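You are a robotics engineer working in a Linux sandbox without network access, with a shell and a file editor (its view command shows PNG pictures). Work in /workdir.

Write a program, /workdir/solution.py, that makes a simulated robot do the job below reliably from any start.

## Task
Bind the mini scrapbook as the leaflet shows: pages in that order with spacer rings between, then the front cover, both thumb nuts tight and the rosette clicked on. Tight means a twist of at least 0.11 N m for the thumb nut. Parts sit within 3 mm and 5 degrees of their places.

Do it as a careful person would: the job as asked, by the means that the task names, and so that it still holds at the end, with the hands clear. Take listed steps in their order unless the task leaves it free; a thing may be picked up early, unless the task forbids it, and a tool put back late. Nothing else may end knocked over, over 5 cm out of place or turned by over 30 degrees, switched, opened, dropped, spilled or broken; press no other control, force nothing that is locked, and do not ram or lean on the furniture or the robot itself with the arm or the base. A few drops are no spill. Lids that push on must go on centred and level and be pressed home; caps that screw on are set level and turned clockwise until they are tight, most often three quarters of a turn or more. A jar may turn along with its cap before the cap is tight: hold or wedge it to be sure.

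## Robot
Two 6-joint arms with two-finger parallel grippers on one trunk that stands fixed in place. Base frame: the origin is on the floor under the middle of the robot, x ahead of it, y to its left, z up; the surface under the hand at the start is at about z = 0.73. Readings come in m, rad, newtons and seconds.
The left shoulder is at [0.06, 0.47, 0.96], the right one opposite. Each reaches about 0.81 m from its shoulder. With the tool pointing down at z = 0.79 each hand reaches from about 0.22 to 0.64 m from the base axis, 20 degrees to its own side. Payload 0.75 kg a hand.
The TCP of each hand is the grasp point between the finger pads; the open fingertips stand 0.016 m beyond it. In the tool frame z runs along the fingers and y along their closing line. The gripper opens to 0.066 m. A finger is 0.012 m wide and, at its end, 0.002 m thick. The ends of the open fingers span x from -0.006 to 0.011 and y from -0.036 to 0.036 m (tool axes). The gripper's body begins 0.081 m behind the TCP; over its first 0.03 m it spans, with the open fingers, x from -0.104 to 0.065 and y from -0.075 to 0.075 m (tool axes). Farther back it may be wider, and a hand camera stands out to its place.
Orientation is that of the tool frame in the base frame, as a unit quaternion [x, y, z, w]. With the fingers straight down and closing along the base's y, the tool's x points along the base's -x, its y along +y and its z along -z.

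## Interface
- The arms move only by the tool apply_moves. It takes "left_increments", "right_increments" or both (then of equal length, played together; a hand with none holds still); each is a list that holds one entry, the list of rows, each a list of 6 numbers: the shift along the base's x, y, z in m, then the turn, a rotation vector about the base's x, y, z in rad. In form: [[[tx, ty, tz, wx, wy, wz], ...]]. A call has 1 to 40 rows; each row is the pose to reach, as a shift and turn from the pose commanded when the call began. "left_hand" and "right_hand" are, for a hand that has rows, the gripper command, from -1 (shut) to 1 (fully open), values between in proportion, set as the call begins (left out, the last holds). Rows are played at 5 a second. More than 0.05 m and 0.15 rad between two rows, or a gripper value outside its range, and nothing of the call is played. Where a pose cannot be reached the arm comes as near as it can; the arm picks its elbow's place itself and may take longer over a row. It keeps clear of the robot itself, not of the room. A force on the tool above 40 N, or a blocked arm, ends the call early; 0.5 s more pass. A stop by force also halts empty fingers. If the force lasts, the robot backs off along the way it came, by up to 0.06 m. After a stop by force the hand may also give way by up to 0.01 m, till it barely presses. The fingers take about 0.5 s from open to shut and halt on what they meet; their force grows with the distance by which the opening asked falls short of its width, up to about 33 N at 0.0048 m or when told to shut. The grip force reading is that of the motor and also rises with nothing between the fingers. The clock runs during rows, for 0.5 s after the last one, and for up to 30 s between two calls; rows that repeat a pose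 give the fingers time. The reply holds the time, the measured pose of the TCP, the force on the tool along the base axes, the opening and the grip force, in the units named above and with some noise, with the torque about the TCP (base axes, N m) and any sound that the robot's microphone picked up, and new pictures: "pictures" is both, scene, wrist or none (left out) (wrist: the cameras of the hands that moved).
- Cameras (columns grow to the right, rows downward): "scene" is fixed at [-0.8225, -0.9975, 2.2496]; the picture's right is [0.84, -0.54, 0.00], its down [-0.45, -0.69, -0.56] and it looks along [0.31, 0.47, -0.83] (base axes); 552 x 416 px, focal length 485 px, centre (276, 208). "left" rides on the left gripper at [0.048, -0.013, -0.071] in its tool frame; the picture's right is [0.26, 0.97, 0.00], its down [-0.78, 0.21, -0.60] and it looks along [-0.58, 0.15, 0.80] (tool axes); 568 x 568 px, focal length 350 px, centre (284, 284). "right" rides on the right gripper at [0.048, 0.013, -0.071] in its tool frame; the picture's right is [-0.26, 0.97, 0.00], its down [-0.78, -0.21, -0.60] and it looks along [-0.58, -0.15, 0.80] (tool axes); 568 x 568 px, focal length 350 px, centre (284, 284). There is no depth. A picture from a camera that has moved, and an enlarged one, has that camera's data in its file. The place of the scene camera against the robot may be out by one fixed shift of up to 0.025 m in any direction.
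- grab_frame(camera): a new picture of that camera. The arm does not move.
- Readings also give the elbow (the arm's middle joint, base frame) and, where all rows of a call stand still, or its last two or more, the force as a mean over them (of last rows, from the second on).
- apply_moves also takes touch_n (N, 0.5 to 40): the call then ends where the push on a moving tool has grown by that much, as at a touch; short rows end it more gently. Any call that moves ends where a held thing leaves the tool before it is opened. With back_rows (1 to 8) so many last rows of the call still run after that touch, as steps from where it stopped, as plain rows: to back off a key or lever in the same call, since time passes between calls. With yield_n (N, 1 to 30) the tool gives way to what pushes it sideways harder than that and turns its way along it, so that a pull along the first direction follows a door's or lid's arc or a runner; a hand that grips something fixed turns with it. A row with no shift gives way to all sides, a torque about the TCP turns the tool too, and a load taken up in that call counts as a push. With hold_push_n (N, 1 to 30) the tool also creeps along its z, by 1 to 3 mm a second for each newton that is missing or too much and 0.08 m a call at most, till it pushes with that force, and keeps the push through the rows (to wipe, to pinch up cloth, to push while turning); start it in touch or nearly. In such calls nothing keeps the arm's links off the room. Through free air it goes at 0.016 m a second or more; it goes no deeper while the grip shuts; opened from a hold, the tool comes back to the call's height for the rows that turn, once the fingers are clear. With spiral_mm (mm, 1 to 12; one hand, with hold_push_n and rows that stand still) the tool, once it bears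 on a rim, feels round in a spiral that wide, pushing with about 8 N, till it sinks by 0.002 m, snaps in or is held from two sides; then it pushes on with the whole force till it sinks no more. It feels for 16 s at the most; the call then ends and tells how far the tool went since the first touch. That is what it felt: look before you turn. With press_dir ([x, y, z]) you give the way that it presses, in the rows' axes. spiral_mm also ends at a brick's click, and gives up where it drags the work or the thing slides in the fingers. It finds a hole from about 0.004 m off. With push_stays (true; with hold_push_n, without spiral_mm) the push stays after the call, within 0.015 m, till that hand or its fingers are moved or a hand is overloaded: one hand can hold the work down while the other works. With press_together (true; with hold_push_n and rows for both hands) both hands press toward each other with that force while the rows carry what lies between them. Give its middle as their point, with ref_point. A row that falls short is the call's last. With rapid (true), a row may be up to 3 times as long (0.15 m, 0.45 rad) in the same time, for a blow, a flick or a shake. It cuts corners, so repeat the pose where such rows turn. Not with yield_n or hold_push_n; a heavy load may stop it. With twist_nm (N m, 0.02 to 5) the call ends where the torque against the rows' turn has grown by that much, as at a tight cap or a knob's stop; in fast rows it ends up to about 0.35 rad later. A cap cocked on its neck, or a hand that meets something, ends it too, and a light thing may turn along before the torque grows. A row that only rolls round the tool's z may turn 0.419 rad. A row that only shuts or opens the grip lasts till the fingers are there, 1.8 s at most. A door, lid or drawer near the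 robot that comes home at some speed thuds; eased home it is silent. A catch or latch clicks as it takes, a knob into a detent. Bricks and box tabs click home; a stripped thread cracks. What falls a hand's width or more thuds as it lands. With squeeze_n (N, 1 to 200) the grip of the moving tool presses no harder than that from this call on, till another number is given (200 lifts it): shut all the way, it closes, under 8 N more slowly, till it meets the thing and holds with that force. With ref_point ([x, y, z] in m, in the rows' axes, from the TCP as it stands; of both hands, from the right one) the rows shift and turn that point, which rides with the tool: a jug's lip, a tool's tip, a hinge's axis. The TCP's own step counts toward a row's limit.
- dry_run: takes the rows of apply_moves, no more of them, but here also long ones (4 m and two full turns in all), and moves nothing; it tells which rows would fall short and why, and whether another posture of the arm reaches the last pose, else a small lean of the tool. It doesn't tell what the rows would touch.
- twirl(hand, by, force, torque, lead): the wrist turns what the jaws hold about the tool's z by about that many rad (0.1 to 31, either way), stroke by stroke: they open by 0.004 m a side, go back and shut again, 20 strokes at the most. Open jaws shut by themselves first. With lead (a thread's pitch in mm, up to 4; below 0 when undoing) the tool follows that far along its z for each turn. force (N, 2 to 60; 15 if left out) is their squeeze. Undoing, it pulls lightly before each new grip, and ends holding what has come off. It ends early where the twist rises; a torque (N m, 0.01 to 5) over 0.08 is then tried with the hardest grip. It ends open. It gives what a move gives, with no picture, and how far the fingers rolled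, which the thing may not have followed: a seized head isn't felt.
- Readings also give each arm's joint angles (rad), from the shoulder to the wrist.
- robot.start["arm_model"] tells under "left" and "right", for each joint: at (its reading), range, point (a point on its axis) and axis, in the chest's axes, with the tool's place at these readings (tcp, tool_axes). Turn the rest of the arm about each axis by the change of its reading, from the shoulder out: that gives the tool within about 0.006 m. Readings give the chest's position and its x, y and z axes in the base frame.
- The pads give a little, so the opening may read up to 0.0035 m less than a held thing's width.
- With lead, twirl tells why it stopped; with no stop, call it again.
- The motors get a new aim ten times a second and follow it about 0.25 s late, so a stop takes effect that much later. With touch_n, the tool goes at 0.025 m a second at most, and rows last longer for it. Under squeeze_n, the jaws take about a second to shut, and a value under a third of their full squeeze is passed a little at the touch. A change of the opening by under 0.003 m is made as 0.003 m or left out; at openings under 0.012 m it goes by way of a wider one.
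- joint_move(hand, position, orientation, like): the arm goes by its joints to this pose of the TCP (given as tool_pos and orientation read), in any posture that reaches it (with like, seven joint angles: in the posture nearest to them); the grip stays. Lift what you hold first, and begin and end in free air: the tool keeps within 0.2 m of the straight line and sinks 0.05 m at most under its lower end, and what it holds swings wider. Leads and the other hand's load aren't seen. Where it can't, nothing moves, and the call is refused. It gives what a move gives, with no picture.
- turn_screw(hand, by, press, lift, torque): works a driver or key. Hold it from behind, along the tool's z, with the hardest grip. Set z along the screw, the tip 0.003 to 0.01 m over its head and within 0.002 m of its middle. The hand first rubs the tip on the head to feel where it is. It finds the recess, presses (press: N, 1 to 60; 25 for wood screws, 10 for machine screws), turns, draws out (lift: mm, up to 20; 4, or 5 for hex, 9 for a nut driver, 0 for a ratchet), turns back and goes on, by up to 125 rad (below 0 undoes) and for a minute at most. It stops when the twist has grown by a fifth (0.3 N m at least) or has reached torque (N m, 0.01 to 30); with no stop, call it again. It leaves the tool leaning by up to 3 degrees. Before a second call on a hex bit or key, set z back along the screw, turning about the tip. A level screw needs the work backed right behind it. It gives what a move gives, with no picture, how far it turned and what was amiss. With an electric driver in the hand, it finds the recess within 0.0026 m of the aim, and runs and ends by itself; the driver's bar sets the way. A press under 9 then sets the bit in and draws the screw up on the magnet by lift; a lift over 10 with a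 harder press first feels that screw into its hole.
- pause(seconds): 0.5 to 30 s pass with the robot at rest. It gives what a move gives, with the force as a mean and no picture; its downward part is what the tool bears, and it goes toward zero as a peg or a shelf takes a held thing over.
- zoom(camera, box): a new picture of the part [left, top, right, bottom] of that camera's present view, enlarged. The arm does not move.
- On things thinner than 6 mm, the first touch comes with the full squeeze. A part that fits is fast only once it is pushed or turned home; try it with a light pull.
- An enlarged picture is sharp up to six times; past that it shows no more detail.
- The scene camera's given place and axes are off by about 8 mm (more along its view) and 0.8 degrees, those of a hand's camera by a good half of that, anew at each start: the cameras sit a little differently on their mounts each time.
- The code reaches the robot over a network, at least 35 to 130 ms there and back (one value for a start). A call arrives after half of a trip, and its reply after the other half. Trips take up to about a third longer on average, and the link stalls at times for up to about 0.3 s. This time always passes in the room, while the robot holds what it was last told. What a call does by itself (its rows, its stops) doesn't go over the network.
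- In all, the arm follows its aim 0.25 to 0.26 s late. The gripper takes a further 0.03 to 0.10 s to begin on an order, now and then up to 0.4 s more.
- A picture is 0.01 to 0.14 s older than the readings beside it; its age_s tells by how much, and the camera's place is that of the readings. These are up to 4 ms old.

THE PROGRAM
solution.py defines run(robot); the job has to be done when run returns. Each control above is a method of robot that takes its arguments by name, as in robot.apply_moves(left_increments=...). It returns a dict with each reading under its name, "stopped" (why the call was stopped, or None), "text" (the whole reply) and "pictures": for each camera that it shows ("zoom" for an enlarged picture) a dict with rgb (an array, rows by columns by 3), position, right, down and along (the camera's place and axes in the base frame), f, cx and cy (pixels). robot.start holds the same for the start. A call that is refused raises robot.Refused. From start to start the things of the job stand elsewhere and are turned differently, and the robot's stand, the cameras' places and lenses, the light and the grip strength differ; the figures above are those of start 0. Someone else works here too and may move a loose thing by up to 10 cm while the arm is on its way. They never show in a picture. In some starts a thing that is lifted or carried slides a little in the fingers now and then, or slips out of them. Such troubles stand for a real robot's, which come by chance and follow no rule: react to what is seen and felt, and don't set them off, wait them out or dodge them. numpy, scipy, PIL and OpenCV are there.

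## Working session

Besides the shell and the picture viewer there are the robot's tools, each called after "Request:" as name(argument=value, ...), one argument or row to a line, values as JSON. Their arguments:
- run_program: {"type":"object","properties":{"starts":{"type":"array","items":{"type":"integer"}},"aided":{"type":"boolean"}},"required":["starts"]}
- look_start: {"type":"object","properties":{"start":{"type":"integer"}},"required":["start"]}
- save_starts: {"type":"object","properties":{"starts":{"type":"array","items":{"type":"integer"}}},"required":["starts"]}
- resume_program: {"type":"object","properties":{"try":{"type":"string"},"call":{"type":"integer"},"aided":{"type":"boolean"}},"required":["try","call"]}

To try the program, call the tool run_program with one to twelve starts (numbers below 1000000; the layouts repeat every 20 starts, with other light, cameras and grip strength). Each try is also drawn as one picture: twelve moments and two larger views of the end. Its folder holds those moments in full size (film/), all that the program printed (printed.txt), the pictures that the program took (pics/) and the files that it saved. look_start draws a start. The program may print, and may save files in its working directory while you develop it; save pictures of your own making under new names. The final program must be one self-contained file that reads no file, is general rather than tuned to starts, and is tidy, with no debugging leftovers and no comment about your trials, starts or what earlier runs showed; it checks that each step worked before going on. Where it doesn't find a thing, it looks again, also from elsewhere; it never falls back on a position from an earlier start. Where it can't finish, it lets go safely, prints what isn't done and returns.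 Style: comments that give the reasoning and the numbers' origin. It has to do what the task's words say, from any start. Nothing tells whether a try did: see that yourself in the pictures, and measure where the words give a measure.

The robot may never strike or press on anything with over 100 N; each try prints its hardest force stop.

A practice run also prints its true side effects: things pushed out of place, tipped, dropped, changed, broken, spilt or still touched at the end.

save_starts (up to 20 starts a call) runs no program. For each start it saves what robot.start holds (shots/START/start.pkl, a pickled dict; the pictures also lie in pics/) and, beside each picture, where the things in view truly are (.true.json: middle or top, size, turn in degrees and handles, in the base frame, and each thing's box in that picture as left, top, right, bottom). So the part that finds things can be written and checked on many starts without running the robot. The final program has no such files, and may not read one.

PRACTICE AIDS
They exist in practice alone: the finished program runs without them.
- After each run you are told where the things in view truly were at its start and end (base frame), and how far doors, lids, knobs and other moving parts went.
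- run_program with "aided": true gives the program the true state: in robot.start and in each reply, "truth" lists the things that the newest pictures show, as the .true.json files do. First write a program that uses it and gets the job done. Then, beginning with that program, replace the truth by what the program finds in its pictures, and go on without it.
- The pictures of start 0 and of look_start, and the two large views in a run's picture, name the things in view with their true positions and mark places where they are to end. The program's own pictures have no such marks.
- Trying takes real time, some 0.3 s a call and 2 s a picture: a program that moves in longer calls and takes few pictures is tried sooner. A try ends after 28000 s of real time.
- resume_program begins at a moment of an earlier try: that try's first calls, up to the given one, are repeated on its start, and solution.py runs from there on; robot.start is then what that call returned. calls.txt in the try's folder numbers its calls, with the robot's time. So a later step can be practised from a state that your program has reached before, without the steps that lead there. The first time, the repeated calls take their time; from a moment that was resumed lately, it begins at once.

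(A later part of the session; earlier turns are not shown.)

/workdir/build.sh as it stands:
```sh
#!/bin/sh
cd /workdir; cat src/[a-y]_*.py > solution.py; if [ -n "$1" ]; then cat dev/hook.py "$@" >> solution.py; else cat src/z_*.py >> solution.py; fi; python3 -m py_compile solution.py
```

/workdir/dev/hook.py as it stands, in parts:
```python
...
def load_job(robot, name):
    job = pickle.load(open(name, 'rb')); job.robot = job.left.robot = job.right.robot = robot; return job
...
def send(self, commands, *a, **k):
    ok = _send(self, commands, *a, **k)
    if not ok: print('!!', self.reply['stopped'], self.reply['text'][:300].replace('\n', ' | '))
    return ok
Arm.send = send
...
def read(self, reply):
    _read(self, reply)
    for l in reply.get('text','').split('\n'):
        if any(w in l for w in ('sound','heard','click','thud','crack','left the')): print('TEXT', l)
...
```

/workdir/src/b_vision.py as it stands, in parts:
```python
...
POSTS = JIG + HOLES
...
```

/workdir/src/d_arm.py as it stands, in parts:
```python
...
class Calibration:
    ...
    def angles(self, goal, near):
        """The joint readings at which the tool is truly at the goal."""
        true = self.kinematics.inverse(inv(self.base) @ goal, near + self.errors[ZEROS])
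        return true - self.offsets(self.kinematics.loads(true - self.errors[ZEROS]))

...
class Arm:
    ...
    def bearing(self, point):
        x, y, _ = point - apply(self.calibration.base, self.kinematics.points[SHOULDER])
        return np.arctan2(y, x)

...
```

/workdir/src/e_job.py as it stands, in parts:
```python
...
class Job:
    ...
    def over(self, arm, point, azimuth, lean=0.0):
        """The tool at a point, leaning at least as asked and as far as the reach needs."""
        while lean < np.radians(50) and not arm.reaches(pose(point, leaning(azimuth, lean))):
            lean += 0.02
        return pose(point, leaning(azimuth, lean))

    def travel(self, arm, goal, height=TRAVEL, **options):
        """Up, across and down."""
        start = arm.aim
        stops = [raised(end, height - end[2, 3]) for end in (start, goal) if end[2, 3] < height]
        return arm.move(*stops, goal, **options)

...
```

View /workdir/start0/pics/000_scene.png

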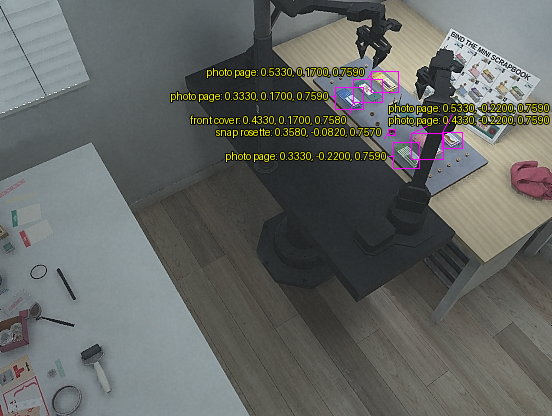

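```bash
cd /workdir; ls runs/011_start0 runs/011_start0/film; tail -60 runs/011_start0/printed.txt | cut -c1-250; cat shots/0/pics/*scene.true.json | head -c 5000
```

```text
runs/011_start0:
calls.txt
film
film.png
job.pkl
job1.pkl
job2.pkl
pics
pics.pkl
printed.txt
s00_pre.png
s01_lifted.png
s02_hover.png
s03_down.png
s04_after.png
s05_pre.png
s06_lifted.png
s07_hover.png
s08_hoverz.png
s09_down.png
s10_after.png
s11_pre.png
s12_lifted.png
s13_hover.png
s14_hoverz.png
s15_down.png
s16_after.png
solution.py

runs/011_start0/film:
00_0s.png
01_17s.png
02_33s.png
03_52s.png
04_70s.png
05_81s.png
06_98s.png
07_109s.png
08_130s.png
09_153s.png
10_172s.png
11_192s.png
[('photo ', [0.478, -0.024, 0.755], -90.0, 0), ('spacer', [0.497, 0.031, 0.757], -53.0, 0), ('back c', [0.478, -0.024, 0.778], -90.0, 0), ('bindin', [0.433, -0.02, 0.744], -90.0, 0)]
== left spacer ring lean 10.000000000000014 lag [  0.  15. -10.   0.   0.   0.]
   desc [ 2.22  1.43 43.71] [-1.12  0.64 -0.02] [ 1.7 -0.5  4.3]
   desc [ 0.67  0.11 34.26] [-0.33  0.18  0.05] [ 1.4 -0.6  4.7]
   desc [ 0.81 -0.79 24.07] [-0.24  0.17  0.05] [ 2.6 -0.6  4.8]
   desc [-0.35 -0.51 12.87] [-0.17  0.04 -0.07] [ 2.4 -1.5  5.3]
   desc [-0.22 -0.67  7.32] [-0.25  0.19 -0.09] [ 1.7 -1.9  5. ]
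   desc [-1.04 -0.4   5.4 ] [-0.26  0.2  -0.09] [ 0.7 -2.2  4.5]
   desc [-0.85  0.79  3.07] [-0.26  0.2  -0.09] [ 0.4 -1.   4.7]
   desc [-1.06  0.98  1.66] [-0.26  0.21 -0.1 ] [ 0.2 -0.9  5.9]
   desc [-0.96  0.98  1.55] [-0.26  0.21 -0.1 ] [-0.5 -0.3  4.1]
   desc [-1.28  1.08  0.95] [-0.23  0.32 -0.1 ] [-4.6  3.5  3.5]
   desc [-1.18  1.08  0.55] [-0.23  0.32 -0.1 ] [-5.2  2.7  3.4]
   desc [-0.2   0.4  -0.25] [-0.09  0.4  -0.09] [-6.4  4.7  4.1]
   sink 0.0 [-0.2   0.4  -0.25] [-0.09  0.4  -0.09] [-6.4  4.7  4.1]
closed 0.0136 24.4 [ 0.47 -0.17 -0.36 -0.02  0.61 -0.1 ]
lifted 0.0132 [-1.11  2.3  -0.46  0.01  0.89 -0.22]
   desc [-1.61  6.04 10.61] [1.03 0.38 1.23] [-12.5  13.1   0.9]
   desc [0.72 2.58 9.09] [0.77 0.12 0.98] [-10.3  11.6   1.6]
   desc [ 0.54 -0.91  9.26] [-0.12  0.05 -0.04] [-5.   5.6  2.9]
   desc [ 1.6  -2.22  9.24] [-0.54 -0.23 -0.04] [ 3.  -2.2  2.9]
   desc [ 0.28 -0.89  4.95] [-0.23 -0.15 -0.04] [ 3.6 -2.7  2.7]
   desc [-0.95  0.13  2.55] [-0.02 -0.01 -0.04] [ 4.3 -4.3  2.8]
   desc [-1.06  0.13  2.15] [-0.02 -0.01 -0.05] [-1.1  2.2  2.2]
   desc [-1.06  0.13  2.05] [-0.02 -0.01 -0.05] [-8.9  8.7  2.3]
   desc [-0.76 -0.06  2.45] [-0.02 -0.01 -0.04] [-12.8  13.7   0.2]
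   desc [-0.56 -0.26  2.55] [-0.02 -0.01 -0.04] [-13.4  13.6   1.2]
   desc [-0.46 -0.26  2.65] [-0.02 -0.01 -0.04] [-11.8  12.3   0.2]
   sink 0.0 [-0.46 -0.26  7.65] [-0.02 -0.01 -0.04] [-11.8  12.3   0.2]
   sink 2.5 [ 0.03 -0.47  6.35] [-0.02 -0.01 -0.04] [-2.9  3.5  3.1]
   sink 3.4 [ 1.06 -0.83  4.03] [-0.14 -0.2   0.06] [-3.5  4.4  2.7]
   sink 4.4 [ 1.68 -1.39  3.02] [-0.35 -0.34  0.06] [ 5.  -6.5  8.1]
   sink 4.3 [ 1.68 -1.84  1.42] [-0.51 -0.38  0.05] [  9.  -10.4   9.3]
   sink 2.9 [ 1.19 -1.32 -1.2 ] [-0.67 -0.42  0.04] [ 10.6 -12.    6.3]
engaged True
   sink 0.0 [ 1.19 -1.32 22.8 ] [-0.67 -0.42  0.04] [ 10.6 -12.    6.3]
   sink 5.7 [ 1.53 -1.18 20.49] [-0.79 -0.62 -0.01] [ 3.  -4.9  7.9]
   sink 8.7 [ 1.42 -1.19 19.19] [-0.79 -0.62 -0.01] [ 0.7 -2.2  9.7]
   sink 8.7 [ 1.54 -1.22 17.89] [-0.85 -0.72 -0.01] [-0.9 -0.4  8.8]
   sink 6.7 [ 1.32 -1.06 14.58] [-0.85 -0.71  0.14] [ 4.4 -4.   5.2]
   sink 7.5 [ 1.17 -1.48 12.07] [-0.88 -0.55  0.02] [ 2.  -2.5  7.3]
   sink 8.8 [ 1.69 -1.71 10.86] [-0.94 -0.65  0.03] [0.1 0.  8.3]
   sink 8.5 [ 1.58 -1.92  9.36] [-0.94 -0.65  0.03] [-3.4  2.1  8.8]
   sink 0.0 [-0.27  0.36 -1.35] [-0.25 -0.11  0.16] [-1.  -0.4  2.5]
up [ 0.51  0.39 -7.43  0.66  0.55  0.56]
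Traceback (most recent call last):
  File "solution.py", line 991, in run
    do(B, r, np.array([0,0,RING/2]), flat_pose(*p[:2],z), [B.bearing(r.place[:3,3]), B.bearing(p)-.2*B.sign], 7*MM, .034, 25, np.zeros(3), 25*MM)
    ~~^^^^^^^^^^^^^^^^^^^^^^^^^^^^^^^^^^^^^^^^^^^^^^^^^^^^^^^^^^^^^^^^^^^^^^^^^^^^^^^^^^^^^^^^^^^^^^^^^^^^^^^^^^^^^^^^^^^^^^^^^^^^^^^^^^^^^^^^^^^
  File "solution.py", line 982, in do
    print([t for t in truth(A.reply) if abs(t[1][1]+.0)<.06 and t[1][0]>.43])
                      ~~~~~^^^^^^^^^
  File "solution.py", line 937, in truth
    return [(t['name'][:6], t['centre'], t['yaw'], t['tilt']) for t in T]
                                         ~^^^^^^^
KeyError: 'yaw'
{"time_s": 0.0, "things": [{"name": "photo page", "centre": [0.433, -0.22, 0.759], "size": [0.134, 0.058, 0.009], "yaw": -90.0, "tilt": 0, "foot_top_z": [0.755, 0.764], "box": [411, 133, 443, 159]}, {"name": "spacer ring", "centre": [0.333, 0.3, 0.757], "size": [0.015, 0.015, 0.006], "yaw": -90.0, "tilt": 0, "foot_top_z": [0.754, 0.76]}, {"name": "spacer ring", "centre": [0.333, -0.34, 0.757], "size": [0.015, 0.015, 0.006], "yaw": -90.0, "tilt": 0, "foot_top_z": [0.754, 0.76]}, {"name": "photo page", "centre": [0.533, 0.17, 0.759], "size": [0.134, 0.058, 0.009], "yaw": -90.0, "tilt": 0, "foot_top_z": [0.755, 0.764], "box": [371, 71, 398, 92]}, {"name": "spacer ring", "centre": [0.383, 0.3, 0.757], "size": [0.015, 0.015, 0.006], "yaw": -90.0, "tilt": 0, "foot_top_z": [0.754, 0.76]}, {"name": "spacer ring", "centre": [0.383, -0.34, 0.757], "size": [0.015, 0.015, 0.006], "yaw": -90.0, "tilt": 0, "foot_top_z": [0.754, 0.76]}, {"name": "photo page", "centre": [0.333, -0.22, 0.759], "size": [0.134, 0.058, 0.009], "yaw": -90.0, "tilt": 0, "foot_top_z": [0.755, 0.764], "box": [393, 142, 419,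 168]}, {"name": "spacer ring", "centre": [0.433, -0.34, 0.757], "size": [0.015, 0.015, 0.006], "yaw": -90.0, "tilt": 0, "foot_top_z": [0.754, 0.76]}, {"name": "photo page", "centre": [0.333, 0.17, 0.759], "size": [0.134, 0.058, 0.009], "yaw": -90.0, "tilt": 0, "foot_top_z": [0.755, 0.764], "box": [335, 87, 363, 109]}, {"name": "spacer ring", "centre": [0.483, -0.34, 0.757], "size": [0.015, 0.015, 0.006], "yaw": -90.0, "tilt": 0, "foot_top_z": [0.754, 0.76]}, {"name": "photo page", "centre": [0.533, -0.22, 0.759], "size": [0.134, 0.058, 0.009], "yaw": -90.0, "tilt": 0, "foot_top_z": [0.755, 0.764], "box": [442, 132, 462, 148]}, {"name": "spacer ring", "centre": [0.533, -0.34, 0.757], "size": [0.015, 0.015, 0.006], "yaw": -90.0, "tilt": 0, "foot_top_z": [0.754, 0.76]}, {"name": "front cover", "centre": [0.433, 0.17, 0.758], "size": [0.135, 0.058, 0.007], "yaw": -90.0, "tilt": 0, "foot_top_z": [0.755, 0.762], "box": [353, 79, 382, 102]}, {"name": "thumb nut", "centre": [0.358, 0.045, 0.753], "size": [0.018, 0.018, 0.011], "yaw": 90.0, "tilt": 0, "foot_top_z": [0.748, 0.759]}, {"name": "thumb nut", "centre": [0.34, -0.013, 0.753], "size": [0.018, 0.018, 0.011], "yaw": 114.0, "tilt": 0, "foot_top_z": [0.748, 0.759]}, {"name": "snap rosette", "centre": [0.358, -0.082, 0.757], "size": [0.029, 0.029, 0.017], "yaw": 90.0, "tilt": 0, "foot_top_z": [0.748, 0.765], "box": [388, 129, 395, 135]}]}
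```

```bash
cd /workdir; cat dev/sheet.py; python3 dev/sheet.py dev/a.png 4 450 runs/011_start0/s0[0-9]*.png runs/011_start0/s1[0-6]*.png; cat runs/011_start0/calls.txt | head -60 | cut -c1-200
```

```text
import sys,cv2,numpy as np
def sheet(ims,out,cols=3,size=568,rot=True,labels=None):
    t=[]
    for k,i in enumerate(ims):
        if rot: i=cv2.rotate(i,cv2.ROTATE_180)
        s=size/max(i.shape[:2]); i=cv2.resize(i,None,fx=s,fy=s,interpolation=cv2.INTER_AREA if s<1 else cv2.INTER_CUBIC)
        c=np.zeros((size,size,3),np.uint8); c[:i.shape[0],:i.shape[1]]=i[:size,:size]
        if labels: cv2.putText(c,str(labels[k]),(5,20),0,0.6,(0,255,255),2)
        t.append(c)
    while len(t)%cols: t.append(np.zeros_like(t[0]))
    cv2.imwrite(out,np.vstack([np.hstack(t[i:i+cols]) for i in range(0,len(t),cols)]))
if __name__=='__main__':
    out,cols,size=sys.argv[1],int(sys.argv[2]),int(sys.argv[3])
    fs=sys.argv[4:]
    sheet([cv2.imread(f) for f in fs],out,cols,size,labels=[f.split('/')[-1][:-4] for f in fs])
1 2.2 s apply_moves
2 3.6 s apply_moves
3 3.7 s grab_frame
4 6.8 s apply_moves
5 6.9 s grab_frame
6 9.7 s apply_moves
7 9.8 s grab_frame
8 12.2 s apply_moves
9 12.3 s grab_frame
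10 14.8 s apply_moves
11 14.9 s grab_frame
12 17.4 s apply_moves
13 17.5 s grab_frame
14 19.7 s apply_moves
15 19.8 s grab_frame
16 22.3 s apply_moves
17 22.3 s grab_frame
18 25.6 s apply_moves
19 25.7 s grab_frame
20 27.9 s apply_moves
21 29.7 s apply_moves
22 29.8 s grab_frame
23 33.2 s apply_moves
24 33.2 s grab_frame
25 35.8 s apply_moves
26 35.9 s grab_frame
27 38.3 s apply_moves
28 38.4 s grab_frame
29 40.9 s apply_moves
30 41.0 s grab_frame
31 43.5 s apply_moves
32 43.5 s grab_frame
33 45.8 s apply_moves
34 45.9 s grab_frame
35 48.4 s apply_moves
36 48.5 s grab_frame
37 51.8 s apply_moves
38 52.0 s grab_frame
39 54.5 s apply_moves
40 55.3 s apply_moves
41 58.9 s apply_moves
42 59.0 s grab_frame
43 59.8 s apply_moves
44 60.6 s apply_moves
45 61.4 s apply_moves
46 62.2 s apply_moves
47 63.0 s apply_moves
48 63.8 s apply_moves
49 64.6 s apply_moves
50 65.4 s apply_moves
51 66.2 s apply_moves
52 67.0 s apply_moves
53 69.8 s apply_moves
54 71.6 s apply_moves
55 71.7 s grab_frame
56 74.5 s apply_moves
57 74.6 s grab_frame
58 75.7 s apply_moves
59 76.5 s apply_moves
60 77.3 s apply_moves
```

View /workdir/dev/a.png

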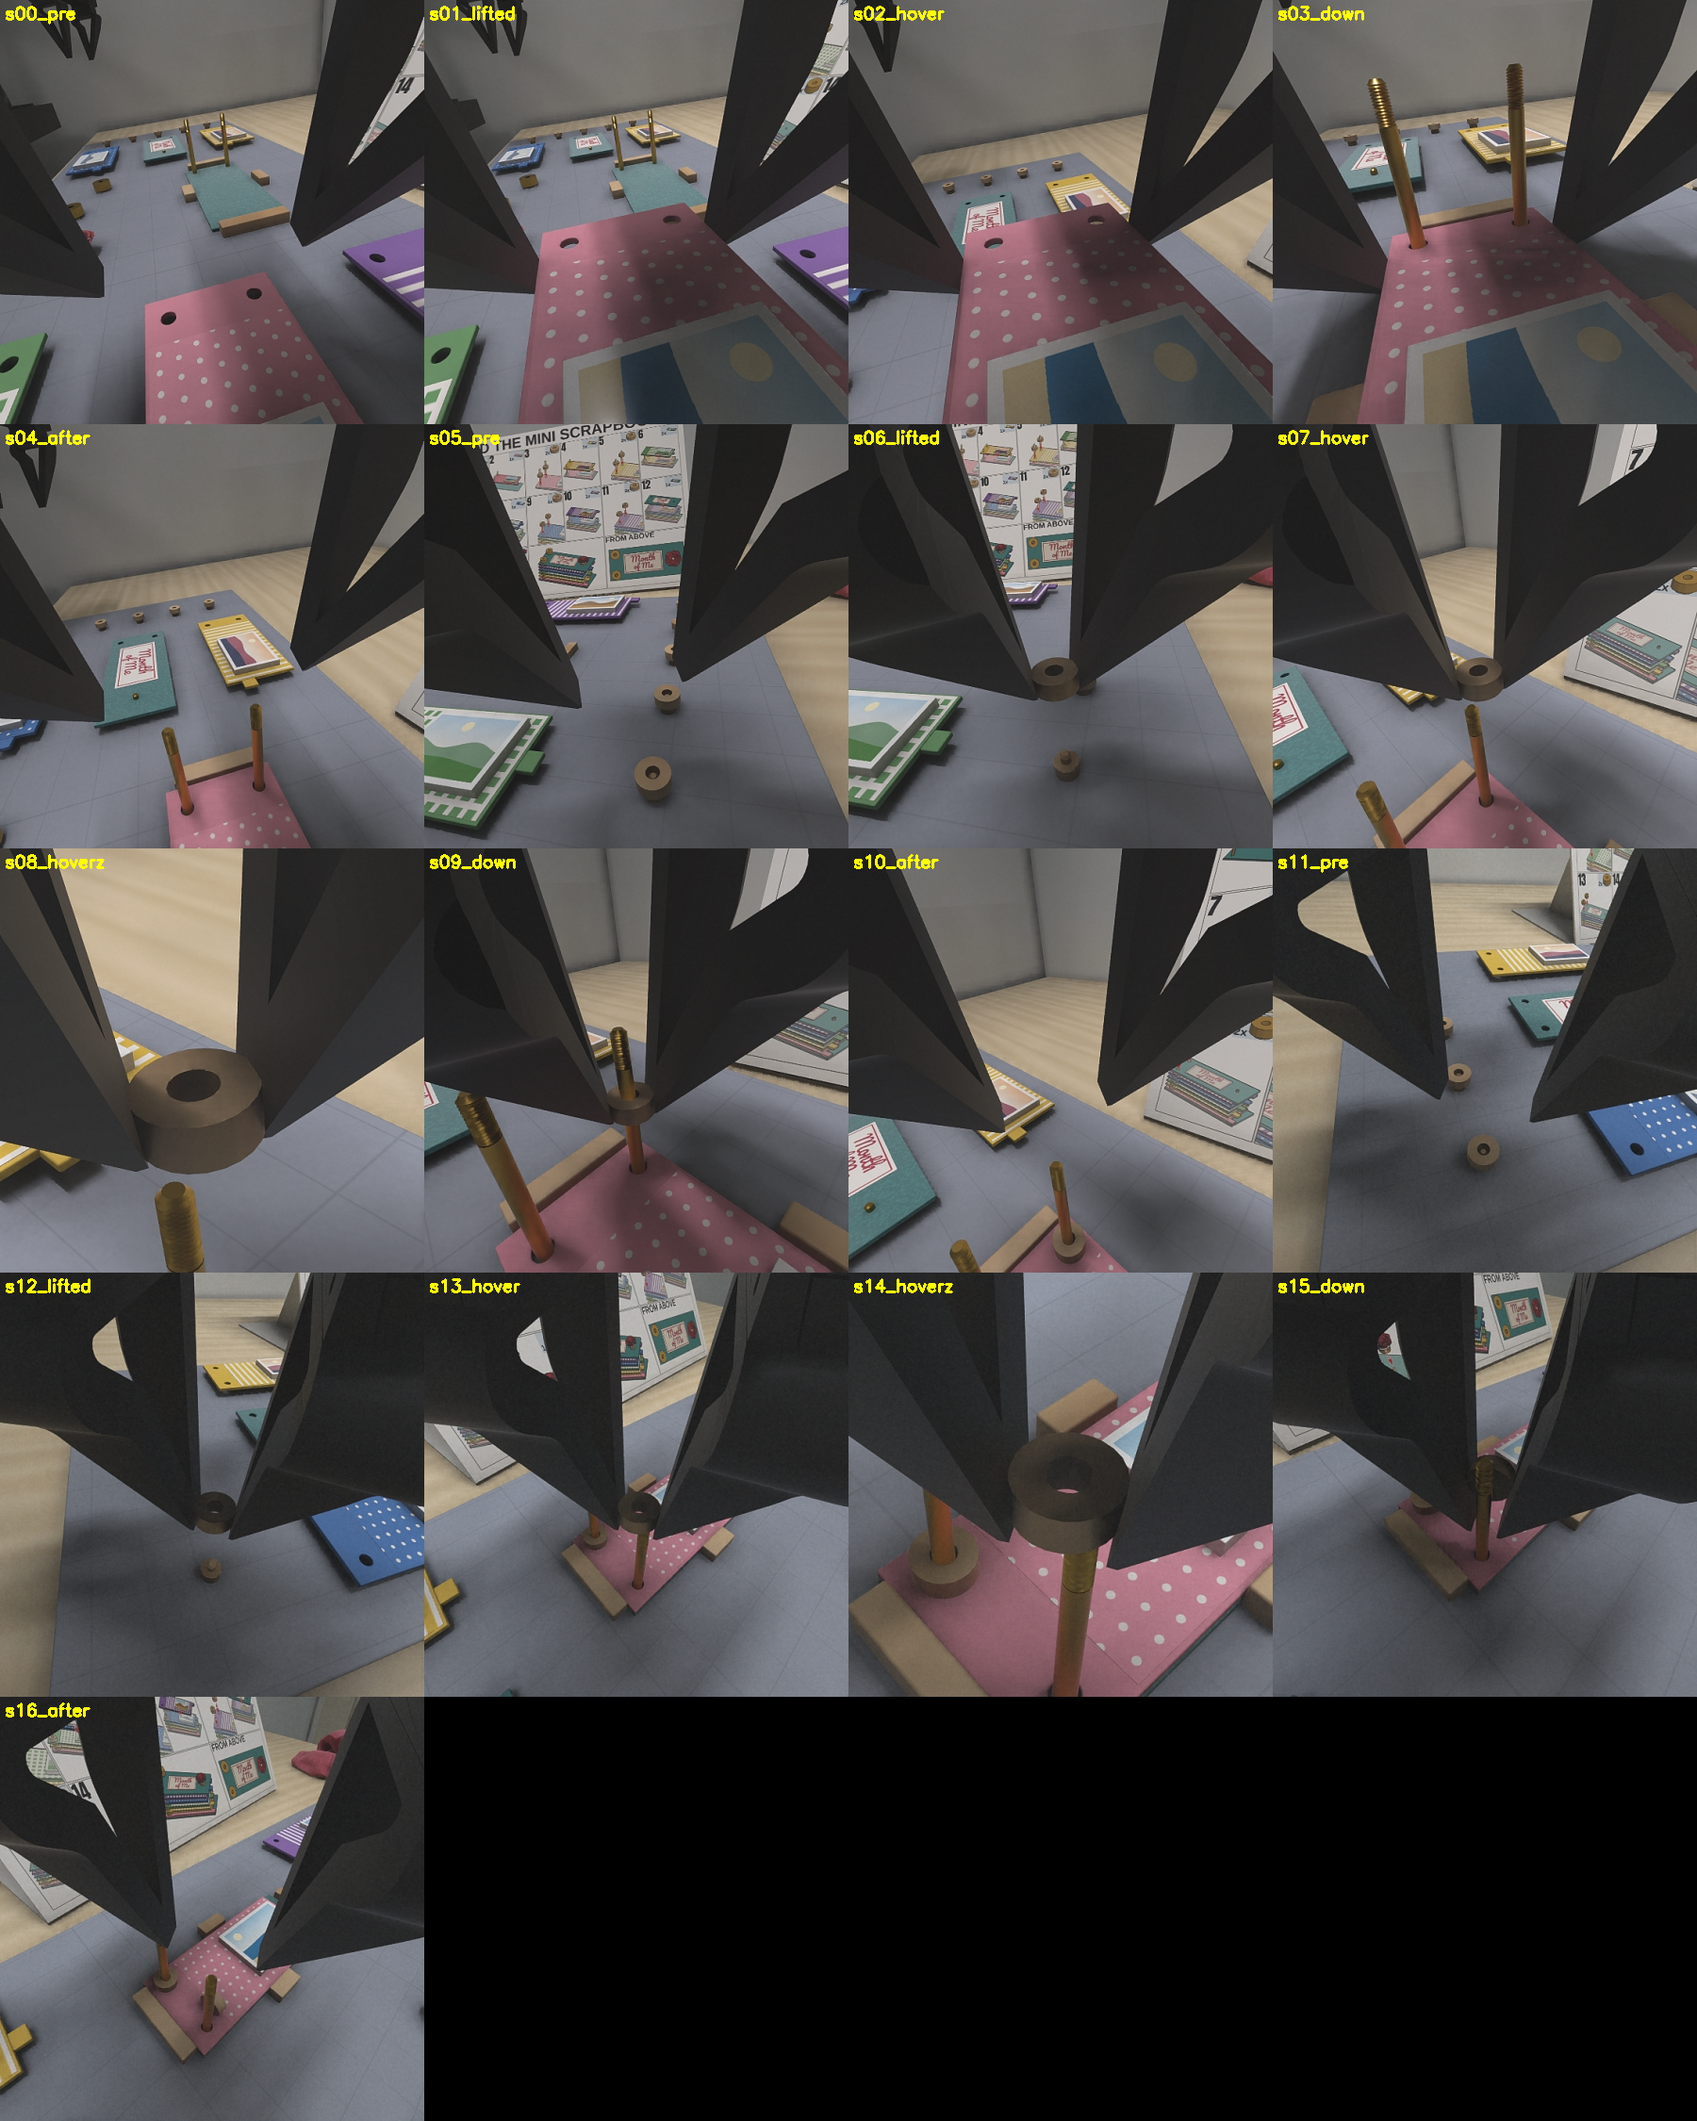

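```bash
cd /workdir; python3 - <<'E'
s=open('dev/hook.py').read()
s=s.replace("t['yaw'], t['tilt']","t.get('yaw'), t.get('tilt')")
s=s.replace("self.reply['text'][:300].replace('\\n', ' | ')","[l for l in self.reply['text'].split('\\n') if 'reach' in l or 'stop' in l]")
open('dev/hook.py','w').write(s)
E
cat > dev/x3.py <<'E'
def run(robot):
    job = load_job(robot, '/workdir/runs/011_start0/job.pkl'); L, R = job.left, job.right
    A=L; p=POSTS[0]+[0,0,.1]
    job.travel(A, job.over(A,p,A.bearing(p)-.2,np.radians(20)))
    print(A.reply['text']); print({k:v for k,v in A.reply.items() if k not in('text','pictures','truth')})
    D=[]
    def step(j,d,rows=1):
        c=A.command.copy(); c[j]+=d; A.send([c]*rows)
        D.append(dict(j=j,c=A.command.copy(),q=A.angles.copy(),F=A.force.copy(),M=np.array(A.reply['left_moment']),t=A.reply['time_s']))
    for j in range(5):
        d=.003 if j==1 else .001
        for s,n in ((1,22),(-1,40),(1,18)):
            for _ in range(n): step(j,s*d)
    pickle.dump((D,A.kinematics.__dict__),open('D.pkl','wb'))
E
./build.sh dev/x3.py; sed -n 38,42p runs/011_start0/calls.txt
```

```text
38 52.0 s grab_frame
39 54.5 s apply_moves
40 55.3 s apply_moves
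41 58.9 s apply_moves
42 59.0 s grab_frame
```

Request:
resume_program(
  try="011_start0",
  call=39,
  aided=true,
)

```text
start 0: the program ran to its end; ended at 378 s after 401 calls; force stops 0; side effects: none; picture: runs/012_start0/film.png
truly, at the start (base frame, m): photo page middle [0.433, -0.22, 0.759], turned -90.0 degrees; spacer ring middle [0.333, 0.3, 0.757], turned -90.0 degrees; spacer ring middle [0.333, -0.34, 0.757], turned -90.0 degrees; photo page middle [0.533, 0.17, 0.759], turned -90.0 degrees; spacer ring middle [0.383, 0.3, 0.757], turned -90.0 degrees; spacer ring middle [0.383, -0.34, 0.757], turned -90.0 degrees; photo page middle [0.333, -0.22, 0.759], turned -90.0 degrees; spacer ring middle [0.433, -0.34, 0.757], turned -90.0 degrees; photo page middle [0.333, 0.17, 0.759], turned -90.0 degrees; spacer ring middle [0.483, -0.34, 0.757], turned -90.0 degrees; photo page middle [0.533, -0.22, 0.759], turned -90.0 degrees; spacer ring middle [0.533, -0.34, 0.757], turned -90.0 degrees; front cover middle [0.433, 0.17, 0.758], turned -90.0 degrees; thumb nut middle [0.358, 0.045, 0.753], turned 90.0 degrees; thumb nut middle [0.34, -0.013, 0.753], turned 114.0 degrees; snap rosette middle [0.358, -0.082, 0.757], turned 90.0 degrees
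truly, at the end (base frame, m): photo page middle [0.433, -0.22, 0.759], turned -90.0 degrees; spacer ring middle [0.333, 0.3, 0.757], turned -90.0 degrees; spacer ring middle [0.333, -0.34, 0.757], turned -90.0 degrees; photo page middle [0.533, 0.17, 0.759], turned -90.0 degrees; spacer ring middle [0.383, 0.3, 0.757], turned -90.0 degrees; spacer ring middle [0.383, -0.34, 0.757], turned -90.0 degrees; photo page middle [0.333, -0.22, 0.759], turned -90.0 degrees; spacer ring middle [0.433, -0.34, 0.757], turned -90.0 degrees; photo page middle [0.333, 0.17, 0.759], turned -90.0 degrees; spacer ring middle [0.483, -0.34, 0.757], turned -90.0 degrees; photo page middle [0.533, -0.22, 0.759], turned -90.0 degrees; spacer ring middle [0.533, -0.34, 0.757], turned -90.0 degrees; front cover middle [0.433, 0.17, 0.758], turned -90.0 degrees; thumb nut middle [0.358, 0.045, 0.753], turned 90.0 degrees; thumb nut middle [0.34, -0.013, 0.753], turned 114.0 degrees; snap rosette middle [0.358, -0.082, 0.757], turned 90.0 degrees
time_s: 57.9
left_tool_pos: [0.4596, 0.039, 0.8444]
left_orientation: [0.483, 0.86, -0.092, 0.139]
left_ft_force: [-9.9, 10.6, 0.9]
left_moment: [-0.03, -0.09, -0.03]
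left_gripper_width: 0.066
left_grasp_force: 0.1
left_joint angles: [0.789, 0.735, 0.0, 1.208, 0.131, 0.883, -0.304]
left_elbow: [0.233, 0.2961, 1.1421]
right_tool_pos: [0.3275, -0.3528, 0.9215]
right_orientation: [-0.199, 0.98, 0.001, -0.001]
right_ft_force: [2.9, 2.1, -1.1]
right_moment: [-0.01, -0.05, 0.01]
right_gripper_width: 0.066
right_grasp_force: 0.0
right_joint angles: [0.41, -0.101, 0.0, 2.169, 0.005, 1.075, 0.007]
right_elbow: [0.0871, -0.4581, 1.2641]
left joints allow a turn about the tool's z of: [2.618, -3.316]
chest position: [0.0001, 0.0001, 0.96]
chest axes: [[1.0, 0.0, 0.0], [0.0, 1.0, 0.0], [0.0, 0.0, 1.0]]
{'stopped': None, 'time_s': 57.9, 'left_tool_pos': [0.4596, 0.039, 0.8444], 'left_orientation': [0.483, 0.86, -0.092, 0.139], 'left_ft_force': [-9.9, 10.6, 0.9], 'left_moment': [-0.03, -0.09, -0.03], 'left_gripper_width': 0.066, 'left_grasp_force': 0.1, 'left_joint angles': [0.789, 0.735, 0.0, 1.208, 0.131, 0.883, -0.304], 'left_elbow': [0.233, 0.2961, 1.1421], 'right_tool_pos': [0.3275, -0.3528, 0.9215], 'right_orientation': [-0.199, 0.98, 0.001, -0.001], 'right_ft_force': [2.9, 2.1, -1.1], 'right_moment': [-0.01, -0.05, 0.01], 'right_gripper_width': 0.066, 'right_grasp_force': 0.0, 'right_joint angles': [0.41, -0.101, 0.0, 2.169, 0.005, 1.075, 0.007], 'right_elbow': [0.0871, -0.4581, 1.2641], "left joints allow a turn about the tool's z of": [2.618, -3.316], 'chest position': [0.0001, 0.0001, 0.96], 'chest axes': [[1.0, 0.0, 0.0], [0.0, 1.0, 0.0], [0.0, 0.0, 1.0]]}
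```

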